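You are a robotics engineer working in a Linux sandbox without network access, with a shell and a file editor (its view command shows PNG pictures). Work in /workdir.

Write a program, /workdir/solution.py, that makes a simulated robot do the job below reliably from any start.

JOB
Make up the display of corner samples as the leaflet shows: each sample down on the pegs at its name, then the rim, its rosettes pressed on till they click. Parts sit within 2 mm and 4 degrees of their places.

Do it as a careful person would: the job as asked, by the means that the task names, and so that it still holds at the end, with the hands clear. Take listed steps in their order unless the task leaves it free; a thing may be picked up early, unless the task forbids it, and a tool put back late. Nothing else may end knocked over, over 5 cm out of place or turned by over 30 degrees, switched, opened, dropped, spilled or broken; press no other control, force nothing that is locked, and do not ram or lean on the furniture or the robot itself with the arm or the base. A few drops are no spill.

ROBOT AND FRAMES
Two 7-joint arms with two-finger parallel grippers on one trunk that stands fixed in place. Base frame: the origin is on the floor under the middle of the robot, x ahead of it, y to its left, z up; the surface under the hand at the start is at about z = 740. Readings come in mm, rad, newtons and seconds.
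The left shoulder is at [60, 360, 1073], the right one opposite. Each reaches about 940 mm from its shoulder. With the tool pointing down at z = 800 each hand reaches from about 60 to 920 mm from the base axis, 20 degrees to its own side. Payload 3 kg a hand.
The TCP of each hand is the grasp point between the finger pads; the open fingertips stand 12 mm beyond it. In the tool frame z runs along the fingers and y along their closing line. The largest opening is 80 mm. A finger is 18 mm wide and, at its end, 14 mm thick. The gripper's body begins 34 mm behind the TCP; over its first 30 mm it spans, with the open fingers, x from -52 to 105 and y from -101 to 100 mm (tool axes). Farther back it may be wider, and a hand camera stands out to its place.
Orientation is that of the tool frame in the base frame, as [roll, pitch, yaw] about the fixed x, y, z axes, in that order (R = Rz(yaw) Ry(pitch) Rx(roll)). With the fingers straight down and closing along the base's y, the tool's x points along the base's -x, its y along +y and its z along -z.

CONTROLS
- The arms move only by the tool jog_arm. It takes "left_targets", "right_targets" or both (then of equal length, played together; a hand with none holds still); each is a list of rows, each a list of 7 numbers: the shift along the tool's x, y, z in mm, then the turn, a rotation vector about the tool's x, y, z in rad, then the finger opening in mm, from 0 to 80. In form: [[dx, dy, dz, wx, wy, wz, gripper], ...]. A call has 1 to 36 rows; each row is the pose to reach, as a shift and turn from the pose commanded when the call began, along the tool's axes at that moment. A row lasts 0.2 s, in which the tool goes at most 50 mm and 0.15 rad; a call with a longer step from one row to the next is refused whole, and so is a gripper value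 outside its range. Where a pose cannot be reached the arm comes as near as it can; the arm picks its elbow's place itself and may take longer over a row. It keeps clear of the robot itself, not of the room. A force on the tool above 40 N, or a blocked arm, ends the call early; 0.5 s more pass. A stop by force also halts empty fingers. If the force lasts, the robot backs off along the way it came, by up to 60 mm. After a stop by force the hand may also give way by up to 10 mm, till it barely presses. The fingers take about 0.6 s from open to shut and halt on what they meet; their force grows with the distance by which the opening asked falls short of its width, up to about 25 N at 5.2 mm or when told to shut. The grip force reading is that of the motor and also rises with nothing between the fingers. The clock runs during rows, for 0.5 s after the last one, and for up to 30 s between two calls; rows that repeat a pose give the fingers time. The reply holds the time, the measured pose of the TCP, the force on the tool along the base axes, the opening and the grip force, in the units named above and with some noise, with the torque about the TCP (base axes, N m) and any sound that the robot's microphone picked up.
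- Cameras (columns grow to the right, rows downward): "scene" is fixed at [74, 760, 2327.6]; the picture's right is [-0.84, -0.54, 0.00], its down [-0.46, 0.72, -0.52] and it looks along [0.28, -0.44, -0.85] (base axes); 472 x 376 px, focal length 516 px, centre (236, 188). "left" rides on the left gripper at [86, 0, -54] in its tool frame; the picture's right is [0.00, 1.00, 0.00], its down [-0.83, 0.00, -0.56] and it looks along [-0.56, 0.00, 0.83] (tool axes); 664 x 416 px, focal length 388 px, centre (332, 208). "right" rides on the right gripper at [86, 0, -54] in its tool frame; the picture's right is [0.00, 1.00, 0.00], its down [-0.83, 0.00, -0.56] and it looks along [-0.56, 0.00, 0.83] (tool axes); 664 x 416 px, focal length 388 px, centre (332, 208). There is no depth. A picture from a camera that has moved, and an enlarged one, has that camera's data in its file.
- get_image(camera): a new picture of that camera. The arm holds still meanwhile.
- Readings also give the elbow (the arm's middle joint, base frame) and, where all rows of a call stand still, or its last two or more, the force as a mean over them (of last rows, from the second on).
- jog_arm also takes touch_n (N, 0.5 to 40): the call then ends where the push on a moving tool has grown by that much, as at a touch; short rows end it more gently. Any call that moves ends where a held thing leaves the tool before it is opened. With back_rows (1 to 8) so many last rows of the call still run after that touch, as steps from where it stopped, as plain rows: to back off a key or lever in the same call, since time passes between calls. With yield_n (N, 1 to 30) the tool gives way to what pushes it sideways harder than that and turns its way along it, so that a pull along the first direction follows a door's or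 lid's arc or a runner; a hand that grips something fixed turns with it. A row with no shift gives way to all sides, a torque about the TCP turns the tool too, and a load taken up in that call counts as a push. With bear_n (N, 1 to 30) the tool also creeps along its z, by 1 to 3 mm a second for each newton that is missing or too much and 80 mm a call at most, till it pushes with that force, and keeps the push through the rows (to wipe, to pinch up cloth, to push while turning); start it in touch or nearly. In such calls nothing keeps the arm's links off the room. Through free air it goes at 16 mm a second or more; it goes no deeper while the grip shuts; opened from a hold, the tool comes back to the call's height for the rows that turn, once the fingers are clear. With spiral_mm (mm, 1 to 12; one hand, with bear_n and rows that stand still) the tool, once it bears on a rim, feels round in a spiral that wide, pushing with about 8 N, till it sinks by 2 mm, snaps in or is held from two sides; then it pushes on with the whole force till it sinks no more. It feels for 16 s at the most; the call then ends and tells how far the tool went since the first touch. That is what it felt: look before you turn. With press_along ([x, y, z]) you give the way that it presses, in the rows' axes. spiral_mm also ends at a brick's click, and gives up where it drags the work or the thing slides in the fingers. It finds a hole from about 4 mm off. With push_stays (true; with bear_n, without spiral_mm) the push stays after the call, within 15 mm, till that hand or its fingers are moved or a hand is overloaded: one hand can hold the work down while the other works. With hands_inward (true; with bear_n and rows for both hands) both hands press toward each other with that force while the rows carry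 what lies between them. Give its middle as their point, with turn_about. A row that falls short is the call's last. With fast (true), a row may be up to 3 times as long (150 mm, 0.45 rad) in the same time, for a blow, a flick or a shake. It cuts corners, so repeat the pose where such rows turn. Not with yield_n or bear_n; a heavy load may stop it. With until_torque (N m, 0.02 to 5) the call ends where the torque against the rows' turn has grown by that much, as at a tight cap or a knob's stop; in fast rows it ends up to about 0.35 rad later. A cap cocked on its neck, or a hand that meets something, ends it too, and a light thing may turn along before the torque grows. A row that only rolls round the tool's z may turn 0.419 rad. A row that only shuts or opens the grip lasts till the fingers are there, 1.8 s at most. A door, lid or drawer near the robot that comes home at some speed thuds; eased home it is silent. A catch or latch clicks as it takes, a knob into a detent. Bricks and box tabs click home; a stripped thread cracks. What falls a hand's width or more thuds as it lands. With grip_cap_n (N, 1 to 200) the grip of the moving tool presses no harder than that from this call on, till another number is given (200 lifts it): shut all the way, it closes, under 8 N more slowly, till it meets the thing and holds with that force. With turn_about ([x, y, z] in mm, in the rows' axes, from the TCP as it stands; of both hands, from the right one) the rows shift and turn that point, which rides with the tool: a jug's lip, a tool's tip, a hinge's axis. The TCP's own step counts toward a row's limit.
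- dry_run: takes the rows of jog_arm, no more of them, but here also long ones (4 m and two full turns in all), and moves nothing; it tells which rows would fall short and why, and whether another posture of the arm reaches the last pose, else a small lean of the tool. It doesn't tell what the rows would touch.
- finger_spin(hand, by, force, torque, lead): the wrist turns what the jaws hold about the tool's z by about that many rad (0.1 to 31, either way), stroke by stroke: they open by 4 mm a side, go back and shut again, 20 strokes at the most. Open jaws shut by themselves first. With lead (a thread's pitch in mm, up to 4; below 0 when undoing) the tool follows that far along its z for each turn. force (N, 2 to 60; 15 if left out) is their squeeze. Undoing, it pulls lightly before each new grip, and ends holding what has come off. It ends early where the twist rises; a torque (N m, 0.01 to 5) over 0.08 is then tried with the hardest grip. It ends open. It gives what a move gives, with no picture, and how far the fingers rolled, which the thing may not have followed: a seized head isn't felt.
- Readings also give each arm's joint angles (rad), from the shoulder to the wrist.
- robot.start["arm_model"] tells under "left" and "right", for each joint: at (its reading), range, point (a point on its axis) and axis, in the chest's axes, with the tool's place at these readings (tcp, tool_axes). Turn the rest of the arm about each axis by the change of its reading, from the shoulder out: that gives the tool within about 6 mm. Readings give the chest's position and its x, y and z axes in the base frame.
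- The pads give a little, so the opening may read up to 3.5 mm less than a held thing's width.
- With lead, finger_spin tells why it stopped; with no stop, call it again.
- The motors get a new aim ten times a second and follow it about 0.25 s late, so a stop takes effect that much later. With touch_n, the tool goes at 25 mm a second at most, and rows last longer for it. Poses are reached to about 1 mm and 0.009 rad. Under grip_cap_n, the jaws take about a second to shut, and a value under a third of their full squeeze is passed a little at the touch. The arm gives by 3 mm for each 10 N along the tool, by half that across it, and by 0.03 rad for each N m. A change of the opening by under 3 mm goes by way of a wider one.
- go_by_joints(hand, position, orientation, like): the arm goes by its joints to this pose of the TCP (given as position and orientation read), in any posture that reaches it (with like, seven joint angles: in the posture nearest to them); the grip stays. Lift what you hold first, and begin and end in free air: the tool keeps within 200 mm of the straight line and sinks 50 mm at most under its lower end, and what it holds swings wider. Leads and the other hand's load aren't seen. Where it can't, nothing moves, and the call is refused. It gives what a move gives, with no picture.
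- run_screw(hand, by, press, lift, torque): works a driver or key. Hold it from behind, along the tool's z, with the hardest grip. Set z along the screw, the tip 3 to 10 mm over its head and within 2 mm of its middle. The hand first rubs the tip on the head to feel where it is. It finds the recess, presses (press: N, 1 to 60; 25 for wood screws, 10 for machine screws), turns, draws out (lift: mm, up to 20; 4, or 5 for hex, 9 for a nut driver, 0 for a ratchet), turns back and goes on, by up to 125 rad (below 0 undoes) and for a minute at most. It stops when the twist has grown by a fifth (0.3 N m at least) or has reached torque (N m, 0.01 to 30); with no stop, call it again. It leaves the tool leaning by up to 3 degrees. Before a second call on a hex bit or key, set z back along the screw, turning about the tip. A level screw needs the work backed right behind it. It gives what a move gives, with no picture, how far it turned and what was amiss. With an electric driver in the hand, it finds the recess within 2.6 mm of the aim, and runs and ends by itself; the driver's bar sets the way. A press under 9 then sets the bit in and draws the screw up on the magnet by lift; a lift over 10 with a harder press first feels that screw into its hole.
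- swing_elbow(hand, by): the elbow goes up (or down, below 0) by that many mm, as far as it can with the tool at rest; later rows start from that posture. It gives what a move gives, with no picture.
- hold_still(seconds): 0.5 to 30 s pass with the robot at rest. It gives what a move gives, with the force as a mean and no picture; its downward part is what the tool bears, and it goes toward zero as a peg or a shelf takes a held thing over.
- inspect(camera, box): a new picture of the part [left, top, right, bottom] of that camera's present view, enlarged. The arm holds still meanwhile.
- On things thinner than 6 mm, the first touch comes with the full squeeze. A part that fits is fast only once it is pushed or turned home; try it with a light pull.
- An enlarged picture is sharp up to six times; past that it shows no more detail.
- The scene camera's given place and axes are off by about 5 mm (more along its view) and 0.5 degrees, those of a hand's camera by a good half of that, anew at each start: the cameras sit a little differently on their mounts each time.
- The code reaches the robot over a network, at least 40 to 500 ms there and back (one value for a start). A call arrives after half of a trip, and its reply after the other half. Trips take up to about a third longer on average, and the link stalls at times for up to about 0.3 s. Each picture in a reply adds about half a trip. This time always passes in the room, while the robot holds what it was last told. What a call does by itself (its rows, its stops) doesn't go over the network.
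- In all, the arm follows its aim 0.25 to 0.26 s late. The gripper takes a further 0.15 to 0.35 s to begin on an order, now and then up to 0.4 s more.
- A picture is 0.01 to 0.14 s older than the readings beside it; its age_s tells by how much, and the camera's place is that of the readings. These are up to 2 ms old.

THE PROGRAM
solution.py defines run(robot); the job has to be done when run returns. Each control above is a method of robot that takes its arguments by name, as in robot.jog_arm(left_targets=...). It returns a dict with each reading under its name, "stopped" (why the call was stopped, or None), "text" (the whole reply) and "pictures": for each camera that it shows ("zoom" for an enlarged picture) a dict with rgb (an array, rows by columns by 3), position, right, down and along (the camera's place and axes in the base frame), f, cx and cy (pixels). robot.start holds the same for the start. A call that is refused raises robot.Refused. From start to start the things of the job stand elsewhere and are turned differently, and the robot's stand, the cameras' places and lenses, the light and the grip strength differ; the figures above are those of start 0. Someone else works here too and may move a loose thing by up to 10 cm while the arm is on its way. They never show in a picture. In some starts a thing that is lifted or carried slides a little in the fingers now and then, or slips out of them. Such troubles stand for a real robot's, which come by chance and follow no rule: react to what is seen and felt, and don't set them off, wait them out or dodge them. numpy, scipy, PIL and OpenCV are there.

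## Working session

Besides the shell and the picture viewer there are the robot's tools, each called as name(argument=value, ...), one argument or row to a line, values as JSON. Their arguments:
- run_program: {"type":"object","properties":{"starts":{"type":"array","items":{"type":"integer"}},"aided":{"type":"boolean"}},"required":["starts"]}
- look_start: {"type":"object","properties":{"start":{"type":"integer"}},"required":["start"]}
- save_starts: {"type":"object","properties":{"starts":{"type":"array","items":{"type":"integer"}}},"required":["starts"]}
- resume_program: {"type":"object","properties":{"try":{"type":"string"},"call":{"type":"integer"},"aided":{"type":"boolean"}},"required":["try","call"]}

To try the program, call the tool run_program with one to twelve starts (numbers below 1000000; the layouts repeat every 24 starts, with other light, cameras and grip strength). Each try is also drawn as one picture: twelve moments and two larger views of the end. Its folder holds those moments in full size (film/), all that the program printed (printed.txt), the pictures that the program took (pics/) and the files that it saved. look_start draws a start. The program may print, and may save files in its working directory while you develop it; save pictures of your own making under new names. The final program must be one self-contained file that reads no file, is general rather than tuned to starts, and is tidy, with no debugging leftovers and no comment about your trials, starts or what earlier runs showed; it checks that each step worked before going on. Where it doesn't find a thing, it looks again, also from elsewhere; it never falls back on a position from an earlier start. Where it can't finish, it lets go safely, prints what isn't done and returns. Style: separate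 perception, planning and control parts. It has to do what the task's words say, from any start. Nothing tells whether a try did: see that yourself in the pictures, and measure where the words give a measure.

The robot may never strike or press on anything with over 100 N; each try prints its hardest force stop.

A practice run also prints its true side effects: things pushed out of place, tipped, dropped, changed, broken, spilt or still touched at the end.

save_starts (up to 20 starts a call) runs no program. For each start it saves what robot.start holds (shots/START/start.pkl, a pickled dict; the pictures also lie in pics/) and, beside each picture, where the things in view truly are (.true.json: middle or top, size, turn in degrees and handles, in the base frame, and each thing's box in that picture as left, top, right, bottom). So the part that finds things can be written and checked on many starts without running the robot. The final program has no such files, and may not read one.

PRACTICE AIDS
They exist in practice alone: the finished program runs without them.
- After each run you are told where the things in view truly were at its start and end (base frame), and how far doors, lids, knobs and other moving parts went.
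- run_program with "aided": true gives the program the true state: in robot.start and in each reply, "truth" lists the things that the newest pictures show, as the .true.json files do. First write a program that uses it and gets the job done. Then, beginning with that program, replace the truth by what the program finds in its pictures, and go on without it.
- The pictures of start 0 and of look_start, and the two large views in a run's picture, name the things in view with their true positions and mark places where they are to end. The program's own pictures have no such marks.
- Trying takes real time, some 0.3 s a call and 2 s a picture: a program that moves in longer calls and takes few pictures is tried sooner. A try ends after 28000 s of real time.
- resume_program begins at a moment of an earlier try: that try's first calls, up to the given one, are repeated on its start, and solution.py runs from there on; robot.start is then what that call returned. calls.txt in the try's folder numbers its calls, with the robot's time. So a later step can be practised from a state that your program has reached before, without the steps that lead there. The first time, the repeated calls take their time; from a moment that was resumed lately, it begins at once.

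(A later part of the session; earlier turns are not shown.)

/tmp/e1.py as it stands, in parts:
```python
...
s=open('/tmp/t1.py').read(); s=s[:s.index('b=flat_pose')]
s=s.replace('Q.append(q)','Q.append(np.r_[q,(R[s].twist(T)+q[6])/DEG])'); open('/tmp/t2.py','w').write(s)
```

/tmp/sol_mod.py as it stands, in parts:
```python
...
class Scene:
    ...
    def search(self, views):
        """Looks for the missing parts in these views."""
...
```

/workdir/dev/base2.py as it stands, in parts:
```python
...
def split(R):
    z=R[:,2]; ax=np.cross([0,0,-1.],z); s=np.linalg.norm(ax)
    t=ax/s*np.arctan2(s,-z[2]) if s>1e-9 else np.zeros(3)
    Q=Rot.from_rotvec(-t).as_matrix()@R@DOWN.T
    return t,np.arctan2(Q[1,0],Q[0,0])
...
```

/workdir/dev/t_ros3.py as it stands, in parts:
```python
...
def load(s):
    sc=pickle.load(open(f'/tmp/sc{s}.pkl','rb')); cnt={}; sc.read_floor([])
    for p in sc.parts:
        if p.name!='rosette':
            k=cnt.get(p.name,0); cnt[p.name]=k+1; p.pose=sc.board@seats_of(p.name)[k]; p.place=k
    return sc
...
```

View /workdir/runs/038_start24/film.png

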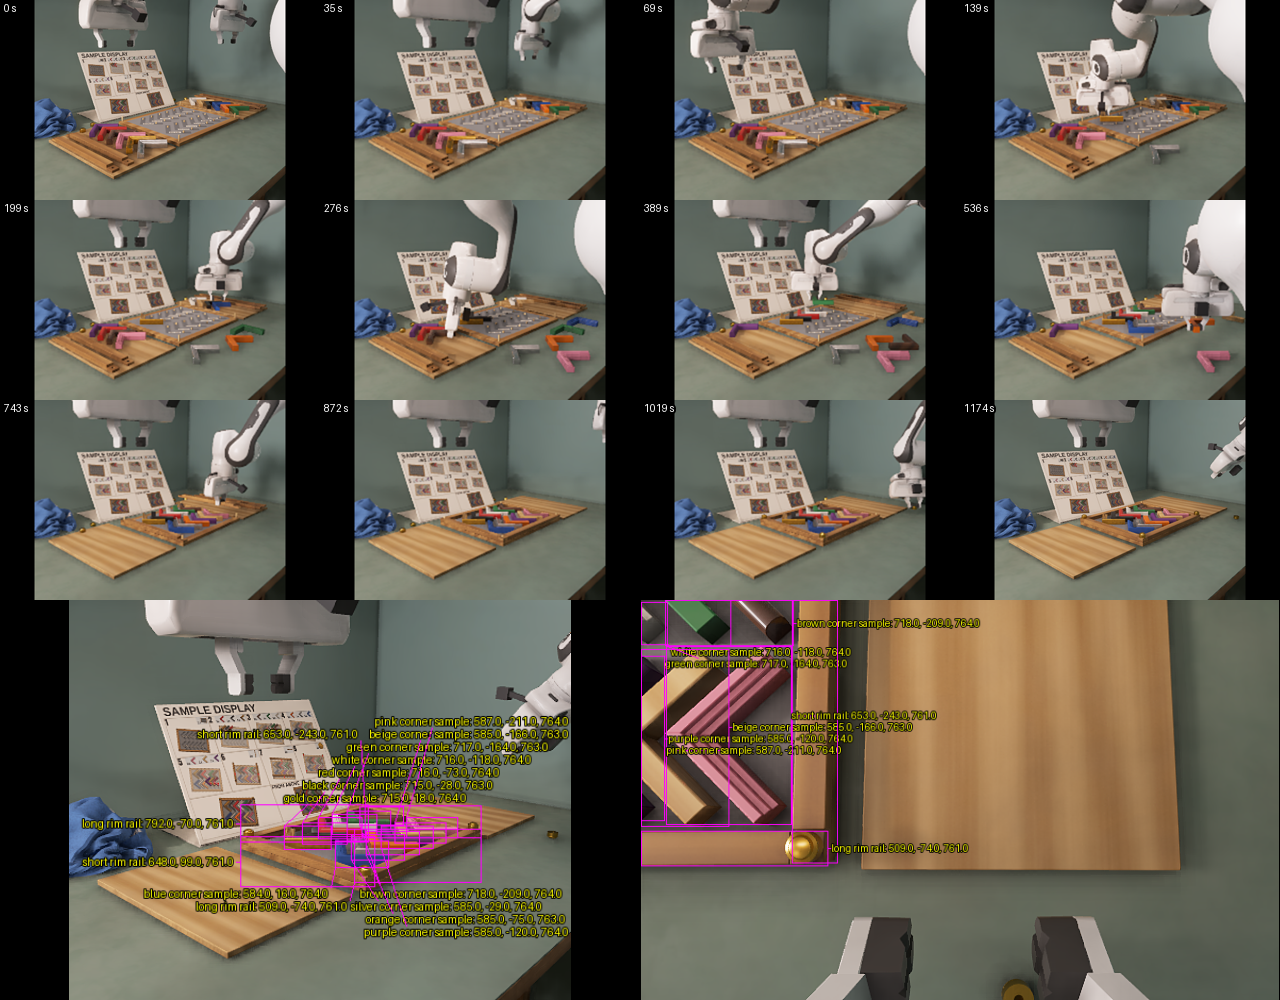

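```bash
cd /workdir/dev; cat > /tmp/w.py <<'E'
import glob,re,ast,numpy as np
np.set_printoptions(precision=2,suppress=True,linewidth=200)
n=0
for f in sorted(glob.glob('../runs/0[23]*/moves.txt')):
    last={}
    for l in open(f):
        m=re.search(r"\('(left|right)'.*\)",l)
        if not m: continue
        try: s,p,q,F,g=ast.literal_eval(m.group(0))
        except Exception: continue
        p,q=np.array(p),np.array(q)
        if s in last and 'jog_arm' in l:
            n+=1
            p0,q0=last[s]
            if abs(q[2]-q0[2])>0.15: print(f[8:19],l.split()[0],s[0],'d',(p-p0).round(),'q0',q0,'->q3',q[2],'q7',q[6])
        last[s]=p,q
print(n)
E
./py /tmp/w.py | tail -40; ./py - <<'E'
import pickle
print(pickle.load(open('/workdir/shots/0/start.pkl','rb'))['arm_model']['right']['range'])
E
```

```text
022_start10 434 r d [  67. -221.   -1.] q0 [-0.05  0.32  0.04  2.48  0.36  0.37 -0.15] ->q3 -0.11 q7 -0.466
022_start11 454 r d [120. -34. -70.] q0 [-0.42  0.13  0.01  2.61 -0.58  0.19 -2.2 ] ->q3 0.29 q7 -2.904
022_start11 546 r d [-178.   38.   -2.] q0 [-0.01  1.    0.01  1.04  0.81  0.65  1.89] ->q3 -0.197 q7 0.686
022_start11 616 l d [  0.  -0. -12.] q0 [ 0.51  0.52 -0.01  2.69 -0.27 -0.57 -0.02] ->q3 0.216 q7 -0.255
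022_start9/ 255 r d [-0. -2. 57.] q0 [-0.07  0.26  0.12  2.87  0.69  0.16  0.21] ->q3 -0.038 q7 0.464
022_start9/ 454 r d [-71. 245.   0.] q0 [-0.43  0.44  0.07  2.25  0.08  0.28 -0.35] ->q3 -0.096 q7 0.26
026_start1/ 760 r d [  3.   0. -42.] q0 [ 0.12  0.16 -0.03  2.53 -1.63  0.04  1.72] ->q3 0.126 q7 2.065
026_start1/ 763 r d [ -5.   0. -31.] q0 [-0.01  0.3   0.13  2.42 -1.99  0.09  2.06] ->q3 0.527 q7 2.063
026_start1/ 766 r d [-0.  0. -3.] q0 [-0.57  0.52  0.67  2.42 -2.1   0.33  2.01] ->q3 0.824 q7 1.934
026_start11 480 r d [-195.   29.  -67.] q0 [-0.28  0.85 -0.01  1.32  0.01  0.97  1.02] ->q3 0.154 q7 0.037
026_start9/ 503 r d [-228.    6.  -65.] q0 [-0.29  0.73 -0.    1.7  -0.64  0.27 -2.23] ->q3 0.4 q7 -3.124
026_start9/ 510 r d [-29. 239.   1.] q0 [-0.8   0.5   0.43  2.15 -0.37  0.74 -3.14] ->q3 0.585 q7 -2.731
029_start9/ 497 r d [-242.    3.  -70.] q0 [-0.27  0.93  0.01  1.17 -0.01  1.04  0.89] ->q3 0.164 q7 -0.145
030_start11 683 l d [-182.  -55.    1.] q0 [0.11 1.02 0.05 1.02 1.   0.76 1.58] ->q3 0.518 q7 -1.258
030_start11 684 l d [-181.  -57.   -1.] q0 [-0.11  0.53  0.52  1.9   1.38  0.26 -1.26] ->q3 -1.398 q7 -3.641
033_start35 661 r d [-152.   16.  -67.] q0 [-0.3   0.85  0.    1.31  0.    0.98  1.02] ->q3 0.154 q7 0.096
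033_start35 670 r d [-94. 238.   1.] q0 [-0.53  0.52  0.17  2.17 -0.21  0.3   0.08] ->q3 0.0 q7 0.719
033_start35 733 r d [-93. -58.  -0.] q0 [-0.03  1.26  0.07  0.88  0.8   0.57  1.83] ->q3 0.23 q7 1.428
033_start35 780 l d [-84.  71.   2.] q0 [0.13 1.24 0.08 0.91 1.1  0.54 1.55] ->q3 0.236 q7 1.126
038_start24 657 r d [-61.   2.  -0.] q0 [-0.01  0.67  0.03  1.66 -0.11  0.71 -2.92] ->q3 1.173 q7 -2.243
038_start24 659 r d [-4. -1. -0.] q0 [-0.02  0.25  0.03  2.44 -0.26  0.21 -2.79] ->q3 1.22 q7 -2.075
038_start24 669 r d [  0.   0. 100.] q0 [-1.36  0.59  1.15  2.64 -2.61  0.52 -1.05] ->q3 1.829 q7 -1.08
038_start40 557 r d [-202.    3.  -56.] q0 [-0.23  0.94 -0.05  1.23 -0.21  0.81  0.98] ->q3 0.496 q7 -0.195
038_start40 564 r d [-180.   42.    1.] q0 [-0.97  0.61  0.53  2.12 -0.12  0.38 -0.19] ->q3 1.014 q7 -1.73
038_start40 566 r d [ -1.  -0. -31.] q0 [-1.65  0.46  1.01  2.58 -0.54  0.47 -1.73] ->q3 0.862 q7 -1.691
038_start40 569 r d [-1.  1. 57.] q0 [-1.44  0.59  0.74  2.53 -0.7   0.37 -1.65] ->q3 1.026 q7 -1.759
038_start40 737 l d [-87.  69.   1.] q0 [0.21 1.22 0.07 0.96 1.   0.49 1.69] ->q3 0.262 q7 1.227
6382
[[-2.86234, 2.86234], [-1.72788, 1.72788], [-2.86234, 2.86234], [0.10472, 3.03687], [-2.86234, 2.86234], [-0.57596, 3.12414], [-3.64774, 2.07694]]
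```

```bash
cd /workdir; ls; wc -l src/*.py; cat src/60_job.py
```

```text
__pycache__
dev
pics
runs
shots
solution.py
src
start0
view
   106 src/00_head.py
   269 src/10_kit.py
   258 src/20_fit.py
   135 src/25_board.py
   194 src/30_find.py
   353 src/35_scene.py
   155 src/40_reach.py
   455 src/45_plan.py
   133 src/50_arm.py
   466 src/60_job.py
  2524 total
# ======================================================================================
# Control: the job
# ======================================================================================

TABLE_Z = 740.0
HOVER = 42.0              # how far above a grip or a seat the hand stops for a last look
CARRY_HEIGHT = 58.0       # of a part's underside over the table
# Where each camera looks, in the board's frame with y toward its own side:
# (x, y, distance, yaw, pitch), angles in degrees.
CALIBRATION_LOOKS = ((0, 110, 430, 0, 15), (-15, 45, 210, 45, 0), (-15, 45, 250, -90, 22), (-50, 45, 190, -150, 0))
SURVEY_LOOKS = ((-255, 150, 400, 0, 20), (-15, 380, 400, 0, 20), (195, 330, 330, 0, 0))
SEARCH_SPOTS = ((-260, 110), (-260, 400), (-60, 420), (90, 420), (230, 350), (60, 110), (-90, 110))
REVIEW_SPOTS = ((-75, -95), (75, -95), (75, 95), (-75, 95))

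# How far a part may have moved between the pads, in the gripped spot's frame: as a rule, and at worst.
PLAY_IN_HAND = {"sample": ([2, 1, 2, 0.005, 0.05, 0.02], [10, 1, 7, 0.1, 0.35, 0.04]),
                "short": ([0, 1, 3, 0.005, 0.04, 0.01], [0, 2, 6, 0.3, 0.2, 0.02]),
                "long": ([0, 1, 3, 0.005, 0.04, 0.01], [0, 2, 6, 0.3, 0.2, 0.02]),
                "rosette": ([2, 1, 0, 0, 0, 0], [5, 1, 4, 0, 0.3, 0])}
# How far above its seat a part first meets its pegs or posts, and from where on it may be let go.
PIN_HEIGHT = {"sample": PEG_HEIGHT, "short": POST_HEIGHT, "long": POST_HEIGHT, "rosette": POST_HEIGHT - RAIL_HEIGHT}
ON_ITS_PINS = {"sample": 3.0, "short": 19.5, "long": 13.0, "rosette": 3.0}
HANGING = 3.5             # a part caught on a pin or a lap stands higher than this


class Job:
    def __init__(self, robot):
        self.link = Link(robot)
        self.arms = {side: Arm(self.link, side) for side in SIDES}
        self.active = None        # the arm that is not at rest
        self.scene = self.planner = None

    # ---- moving about

    def rest(self, arm):
        home = tool_pose((400, 380 * SIDE_SIGN[arm.side], 1060), 0)
        if self.planner:
            self.travel(arm, home)
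        else:
            arm.swing(home)
        self.active = None

    def use(self, side):
        """Gives that arm, with the other one out of its way."""
        if self.active not in (None, side):
            self.rest(self.arms[self.active])
        self.active = side
        return self.arms[side]

    def way_to(self, point):
        return np.linalg.norm(point - self.arms[self.active or "right"].pose[:3, 3])

    def check_load(self, arm):
        if arm.load and arm.gap < GRIPS[kind_of(arm.load.part.name)].width - 5:
            part, where = arm.load.part, arm.pose @ arm.load.where
            part.pose = arm.load = None
            raise Setback(f"{title(part)} slipped out of the fingers", apply(where, part.shape.middle))

    def check_move(self, arm, reply):
        """Makes sure that nothing was met or lost on a move."""
        self.check_load(arm)
        if reply["stopped"]:
            raise Setback(f"the {arm.side} arm was stopped: {reply['stopped']}")

    def lift(self, arm, height):
        self.check_move(arm, arm.move(raised(arm.pose, height), step=10, rest=2))

    def travel(self, arm, goal, opening=None):
        """Goes to the goal by a free route."""
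        legs = self.planner.route(arm.side, arm.pose, goal, max(arm.gap, opening or 0), arm.load)
        if legs is None:
            raise Setback(f"the {arm.side} arm finds no free way")
        for end, swing in legs:
            shift, turn = arm.miss(end)
            if shift > 2 or turn > 0.02:
                self.check_move(arm, arm.swing(end) if swing else arm.move(end, step=14, rest=3))
        shift, turn = arm.miss(goal)
        if shift > 15 or turn > 0.15:
            arm.reach.missed.append(goal)
            raise Setback(f"the {arm.side} arm falls short of its goal")
        if opening is not None and opening != arm.opening:
            arm.set_fingers(opening)

    def settle(self, arm, target, points, tolerance):
        """Brings the tool to a pose close by, so that these points on it are within the tolerance."""
        miss = arm.align(target, points, tolerance)
        self.check_load(arm)
        if miss > 3:
            raise Setback(f"the {arm.side} arm can't take up its pose")

    # ---- looking

    def look_at(self, point, distance, yaw=0.0, side=None):
        """A view of the point, by the given arm if it can, else by either. None if neither can."""
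        nearest = sorted(SIDES, key=lambda s: (s != side, abs(self.arms[s].reach.shoulder[1] - point[1])))
        for side in nearest:
            tool = self.planner.lookout(side, self.arms[side].camera.mount, point, distance, yaw, 15 * DEG)
            if tool is not None:
                self.travel(self.use(side), tool)
                return self.arms[side].look()
        return None

    def study(self, part, side=None, yaw=0.0):
        """Two close views of a part from two sides; of a rail, one of each end."""
        points = [part.middle] * 2
        if part.name in RAIL_LENGTH:
            points = sorted(apply(part.pose, press_points(part.name)), key=self.way_to)
        return list(filter(None, (self.look_at(point, 200, yaw + turn * DEG, side)
                                  for point, turn in zip(points, (50, -50)))))

    def glance(self, arm, board, x, y, distance, yaw, pitch):
        """A view from high up, for use before the scene is known."""
        sign = SIDE_SIGN[arm.side]
        arm.swing(look_pose(arm.camera.mount, apply(board, (x, sign * y, 0)), distance,
                            yaw_of(board) + sign * yaw * DEG, pitch * DEG))
        self.link.call("hold_still", seconds=0.5)
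        return arm.look()

    def locate_board(self):
        arm = self.use("right")
        for x, y in ((660, 110), (660, 300), (520, 50), (760, 0)):
            view = self.glance(arm, pose(TABLE_Z * UP), x, y, 430, 0, 15)
            fit = find_board([view], TABLE_Z + BOARD_THICKNESS)
            if fit.quality > 0.45 and fit.seen > 1000:
                return fit.pose
        raise Stop("the display board is not to be seen")

    def survey(self):
        """Calibrates the cameras on the board, and finds everything on the table."""
        self.rest(self.arms["left"])
        board, close, wide = self.locate_board(), [], []
        for side in reversed(SIDES):
            arm, pairs = self.use(side), []
            for look in CALIBRATION_LOOKS:
                close.append(self.glance(arm, board, *look))
                self.link.call("hold_still", seconds=0.5)
                pairs.append((arm.pose, close[-1].stated))
            stated = camera_from(pairs)
            arm.camera.mount, arm.camera.shift = stated.mount, stated.shift
            wide += [close[-len(pairs)]] + [self.glance(arm, board, *look) for look in SURVEY_LOOKS]
        self.rest(arm)
        for view in close:
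            view.update()
        self.scene = Scene(calibrate(close, board))
        for view in wide:
            view.update()
        self.scene.find_surroundings(wide)
        self.scene.update(wide)
        self.planner = Planner(self.scene, {side: arm.reach for side, arm in self.arms.items()})

    def find_missing(self, near=None):
        """Looks round the point and then, while a part is missing, over the table from several sides."""
        scene = self.scene
        if near is not None:
            point = np.r_[near[:2], scene.table]
            scene.update(list(filter(None, (self.look_at(point, 310, yaw * DEG) for yaw in (-40, 40)))))
        for yaw in (-50, 50, 0):
            for side in sorted(SIDES, key=lambda side: -self.missing_toward(side)):
                if scene.missing():
                    sign = SIDE_SIGN[side]
                    points = apply(scene.board, [(x, sign * y, 0) for x, y in SEARCH_SPOTS])
                    scene.update(list(filter(None, (self.look_at(p, 300, sign * yaw * DEG, side) for p in points))))

    def missing_toward(self, side):
        """How many fewer parts are known on that side of the board than on the other."""
        return -sum(np.sign(part.middle[1] - self.scene.board[1, 3]) for part in self.scene.known()) * SIDE_SIGN[side]

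    # ---- taking a part up

    def measure(self, part, views, slack):
        point = part.middle
        if not self.scene.refit(part, views, slack):
            raise Setback(f"{title(part)} is not where it was", point)
        self.scene.read_floor(views)

    def approach(self, wanted):
        """Brings a hand over the next part to be moved, measuring it on the way. Gives the move."""
        studied, doubtful, views = None, None, []
        for _ in range(8):
            move = self.planner.next_move(wanted)
            part = move.part if move else wanted
            plain = move and part is not doubtful and part.name in SLOTS and tilt_of(part.pose) < 0.02
            if part is not studied and not plain:
                views = self.study(part, move.pick.side, tool_yaw(move.pick.tool)) if move else self.study(part)
                self.measure(part, views, 7.0)
                studied = part
                continue
            if move is None:
                raise Setback(f"there is no way to take {title(part)}", part.middle)
            arm, pick, before = self.use(move.pick.side), move.pick, part.pose
            self.travel(arm, raised(pick.tool, HOVER), pick.opening)
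            view = arm.look()
            if not self.scene.check(part, part.pose, [view]):
                if part is not studied:
                    doubtful = part
                    continue
                self.measure(part, [view], 10.0)
                if not self.scene.check(part, part.pose, views):
                    views = []
            views = [view, *views] if part is studied else [view]
            self.measure(part, views, 3.0)
            if pick.follow(part, before):
                return move
            studied, doubtful = part if views[1:] else None, part
        raise Setback(f"the place of {title(part)} stays unclear", part.middle)

    def take(self, arm, move):
        part, pick = move.part, move.pick
        self.settle(arm, raised(pick.tool, 24), [(0, 0, 0)], 0.6 if pick.cost > 4 else 1.2)
        arm.lower(arm.above(pick.tool), touch=5)
        if arm.miss(pick.tool)[0] > 3:
            self.planner.failed.append(pick.tool)
            raise Setback(f"the hand met something beside {title(part)}", part.middle)
        arm.set_fingers(0)
        if not -5 < arm.gap - GRIPS[kind_of(part.name)].width < 7:
            self.planner.failed.append(pick.tool)
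            arm.set_fingers(pick.opening)
            raise Setback(f"the fingers missed {title(part)}", part.middle)
        where = inverse(arm.pose) @ pick.stance
        arm.load = Load(part, pick.hold, centred_between_pads(where, pick.hold))
        self.planner.forget_grips(part)
        self.lift(arm, self.scene.table + CARRY_HEIGHT - part.pose[2, 3])

    def fit_in_hand(self, arm, view):
        """Measures how the part sits between the pads. Tells whether it was seen well."""
        part, hold, where = arm.load.part, arm.load.hold, arm.load.where
        if part.name == "rosette":
            column, row = view.project(apply(view.tool @ where, part.shape.middle))
            left, top = np.clip((column - 110, row - 69), 0, view.size - (220, 138)).astype(int).tolist()
            view = arm.look([left, top, left + 220, top + 138])
        guess = view.tool @ where
        frame = guess @ hold.spot @ pose(10 * UP)
        fits = [fit_shape(part.shape, guess, [view], spread, frame=frame) for spread in PLAY_IN_HAND[kind_of(part.name)]]
        fit = fits[0] if fits[0].quality > fits[1].quality - 0.08 else fits[1]
        if fit.quality < LEAST_QUALITY:
            return False
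        arm.load.where = inverse(view.tool) @ fit.pose
        return True

    # ---- putting it down

    def let_go(self, arm, where):
        """Opens the fingers as far as there is room, and lifts them clear of the part."""
        part, gap = arm.load.part, round(arm.gap)
        room = Room(self.scene, [part])
        opening = next((gap + play for play in (14, 9) if room.hand_fits(raised(arm.pose, 2), gap + play, 1)), gap + 5)
        part.pose, arm.load = where, None
        arm.ease()
        arm.set_fingers(opening)
        self.lift(arm, self.scene.table + CARRY_HEIGHT - min(where[2, 3], self.scene.board[2, 3]))

    def put_down_pose(self, arm, target):
        tool = self.planner.put_down(arm.side, arm.load, target)
        if tool is None:
            raise Setback(f"{title(arm.load.part)} can't be set aside there")
        return tool

    def set_aside(self, arm, target):
        part = arm.load.part
        self.travel(arm, raised(self.put_down_pose(arm, target), CARRY_HEIGHT))
        self.fit_in_hand(arm, arm.look())
        tool = self.put_down_pose(arm, target)
        self.check_move(arm, arm.move(raised(tool, 24), step=12, rest=2))
        arm.lower(arm.above(tool) + 1, touch=4)
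        self.check_load(arm)
        where = arm.pose @ arm.load.where
        if arm.above(tool) > 9:
            self.scene.mark_taken(part.shape, where)
            raise Setback(f"something lies where {title(part)} was to be set aside")
        self.let_go(arm, flat_pose(*where[:2, 3], self.scene.table, yaw_of(where)))

    def lower(self, arm, move):
        """Lowers the held part onto its pegs or posts. Gives how far above its seat it stops."""
        part = move.part
        self.travel(arm, raised(move.target @ inverse(arm.load.where), HOVER))
        view = arm.look()
        if not self.fit_in_hand(arm, view):
            raise Setback(f"{title(part)} sits askew in the fingers")
        held = world_hulls(part.shape, view.tool @ arm.load.where)
        move.target = self.scene.follow_board([view], apply(move.target, part.shape.middle), held) @ move.target
        tool = move.target @ inverse(arm.load.where)
        if np.linalg.norm(turn_of(inverse(tool) @ move.target @ move.pick.hold.tool)) > 8 * DEG:
            raise Setback(f"{title(part)} has turned in the fingers")
        early = move.target[2, 3] - self.scene.seat(part.name, move.place)[2, 3]
        home, kind = raised(tool, -early), kind_of(part.name)
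        self.settle(arm, raised(home, PIN_HEIGHT[kind] + 4), apply(arm.load.where, holes_of(part.name)), 0.55)
        arm.lower(arm.above(tool) + (early < 2), touch=5)
        if early < 2 and ON_ITS_PINS[kind] < arm.above(home) < PIN_HEIGHT[kind] + 2.5:
            arm.feel_in(5)
        self.check_load(arm)
        return arm.above(home)

    def snap_on(self, arm, height):
        """Presses the held rosette, which is that far above its seat, home. Tells whether it has clicked."""
        arm.move(raised(arm.pose, -height - 7), step=1, touch_n=24)
        self.check_load(arm)
        return "snap" in self.link.heard

    def seat(self, arm, move):
        part = move.part
        for _ in range(4):
            self.link.heard = ""
            height = self.lower(arm, move)
            if self.snap_on(arm, height) if part.name == "rosette" else height < ON_ITS_PINS[kind_of(part.name)]:
                self.let_go(arm, self.scene.seat(part.name, move.place))
                if part.name in RAIL_LENGTH or not self.sits(part, move.place, [arm.look()]):
                    self.secure(part, move.place)
                return
            self.lift(arm, 24)
        raise Setback(f"{title(part)} does not go onto its place")

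    def press(self, point, force):
        """Presses the point down with the shut fingertips, rubbing where it hangs. Gives how high it stays."""
        found = self.planner.press_pose(point, self.active)
        if found is None:
            return np.nan
        arm, tool = self.use(found[0]), found[1]
        self.travel(arm, raised(tool, HOVER), opening=0)
        self.settle(arm, raised(tool, 24), [(0, 0, TIP_BEYOND)], 1.0)
        arm.lower(arm.above(tool) + Arm.GIVE * force, touch=force)
        for _ in range(2):
            if arm.above(tool) > HANGING:
                arm.feel_in(force + 2)
        height = arm.above(tool)
        self.lift(arm, HOVER - height)
        return height

    def sits(self, part, place, views, tolerance=1.8):
        """Whether the views show the part down in that place. If so, it is noted as seated."""
        seat = self.scene.seat(part.name, place)
        fit = views and self.scene.check(part, seat, views)
        corners = np.vstack([box_corners(b) for b in part.shape.boxes])
        if not fit or fit.quality < LEAST_QUALITY or np.linalg.norm(
                apply(fit.pose, corners) - apply(seat, corners), axis=1).max() > tolerance:
            return False
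        part.pose, part.place = seat, place
        return True

    def secure(self, part, place):
        """Makes sure that the part is down in its place, and presses it down if it may hang on the way.

        A part that is felt to be down, and is seen near its place, can only be on its pins.
        """
        for pressing in (part.name in RAIL_LENGTH, True, True):
            part.pose = self.scene.seat(part.name, place)
            points = sorted(apply(part.pose, press_points(part.name)), key=self.way_to) if pressing else []
            heights = np.array([self.press(point, 25 if part.name == "rosette" else 10) for point in points])
            views = self.study(part, self.active, tool_yaw(self.arms[self.active].pose))
            self.scene.follow_board(views, part.middle, world_hulls(part.shape, part.pose))
            felt_down = pressing and all(heights < HANGING)
            if not any(heights > HANGING) and self.sits(part, place, views, 4.0 if felt_down else 1.8):
                return
            middle = part.middle
            self.measure(part, views, 7.0)
            if np.linalg.norm((part.middle - middle)[:2]) > 6:
                break
        raise Setback(f"{title(part)} does not sit in its place")

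    # ---- the whole job

    def recover(self, setback):
        """Empties the hands, and brings the picture of the scene up to date."""
        if self.active:
            arm = self.arms[self.active]
            if arm.pose[2, 3] < self.scene.table + 70:
                self.lift(arm, self.scene.table + 75 - arm.pose[2, 3])
            self.check_load(arm)
            if arm.load:
                arm.load.part.pose = arm.pose @ arm.load.where
                target = self.planner.refuge(arm.side, arm.load)
                if target is None:
                    raise Setback(f"there is no room to put {title(arm.load.part)} down")
                self.set_aside(arm, target)
            elif arm.opening < 20:
                arm.set_fingers(40)
        if setback.point is not None:
            self.find_missing(setback.point)

    def install(self, name):
        """Seats a part of that name, first setting aside what is in the way."""
        loose = [part for part in self.scene.parts if part.name == name and part.place is None]
        setback, setbacks = None, 0
        for _ in range(24):
            try:
                if setback:
                    self.recover(setback)
                    setback = None
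                if all(part.pose is None for part in loose):
                    self.find_missing()
                part = min(loose, key=self.planner.difficulty) if loose[1:] else loose[0]
                if part.pose is None:
                    raise Stop(f"{title(part)} is not to be found")
                move = self.approach(part)
                arm = self.arms[move.pick.side]
                self.take(arm, move)
                if move.place is None:
                    self.set_aside(arm, move.target)
                else:
                    self.seat(arm, move)
                    return
            except Setback as trouble:
                print(f"Setback: {trouble}.")
                trouble.point = trouble.point if trouble.point is not None or not setback else setback.point
                setback, setbacks = trouble, setbacks + 1
                if setbacks > 9:
                    break
        raise Stop(f"{title(loose[0])} could not be seated")

    def review(self):
        """Looks the board over. A part that is no longer down in its place counts as loose again."""
        scene = self.scene
        points = apply(scene.board, [(x, y, 0) for x, y in REVIEW_SPOTS])
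        views = list(filter(None, (self.look_at(point, 270) for point in points)))
        scene.follow_board(views, scene.board[:3, 3])
        for part in scene.parts:
            place, part.place = part.place, None
            if place is not None and not self.sits(part, place, best_views(part.shape, part.pose, views)):
                try:
                    self.secure(part, place)
                except Setback as trouble:
                    print(f"Setback: {trouble}.")
                    self.recover(trouble)

    def make_up(self, parts):
        """Seats these parts in their order, till a look over the board shows all of them down."""
        for _ in range(3):
            for part in parts:
                while part.place is None:
                    self.install(part.name)
            self.review()
            if all(part.place is not None for part in parts):
                return
        raise Stop("parts keep coming loose")

    def work(self):
        self.survey()
        self.make_up([part for part in self.scene.parts if part.name in SLOTS])
        self.make_up(self.scene.parts)

    def finish(self):
        """Lets go safely and takes the hands away."""
        if self.planner is None or self.active is None:
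            return
        arm = self.arms[self.active]
        for _ in range(3):
            try:
                self.recover(Setback("the end"))
                return self.rest(arm)
            except Setback as trouble:
                print(f"Setback: {trouble}.")
        if arm.load:
            arm.move(raised(arm.pose, self.scene.table - arm.pose[2, 3]), step=4, touch_n=4)
            arm.set_fingers(arm.gap + 14)
        arm.move(raised(arm.pose, 100), step=10, touch_n=15)


def run(robot):
    job = Job(robot)
    try:
        job.work()
    except (Stop, Setback) as trouble:
        print(f"Stopped: {trouble}.")
    finally:
        job.finish()
    undone = [title(part) for part in job.scene.parts if part.place is None] if job.scene else ["all of it"]
    print("Not done: " + ", ".join(undone) + "." if undone else "The display is made up.")
```

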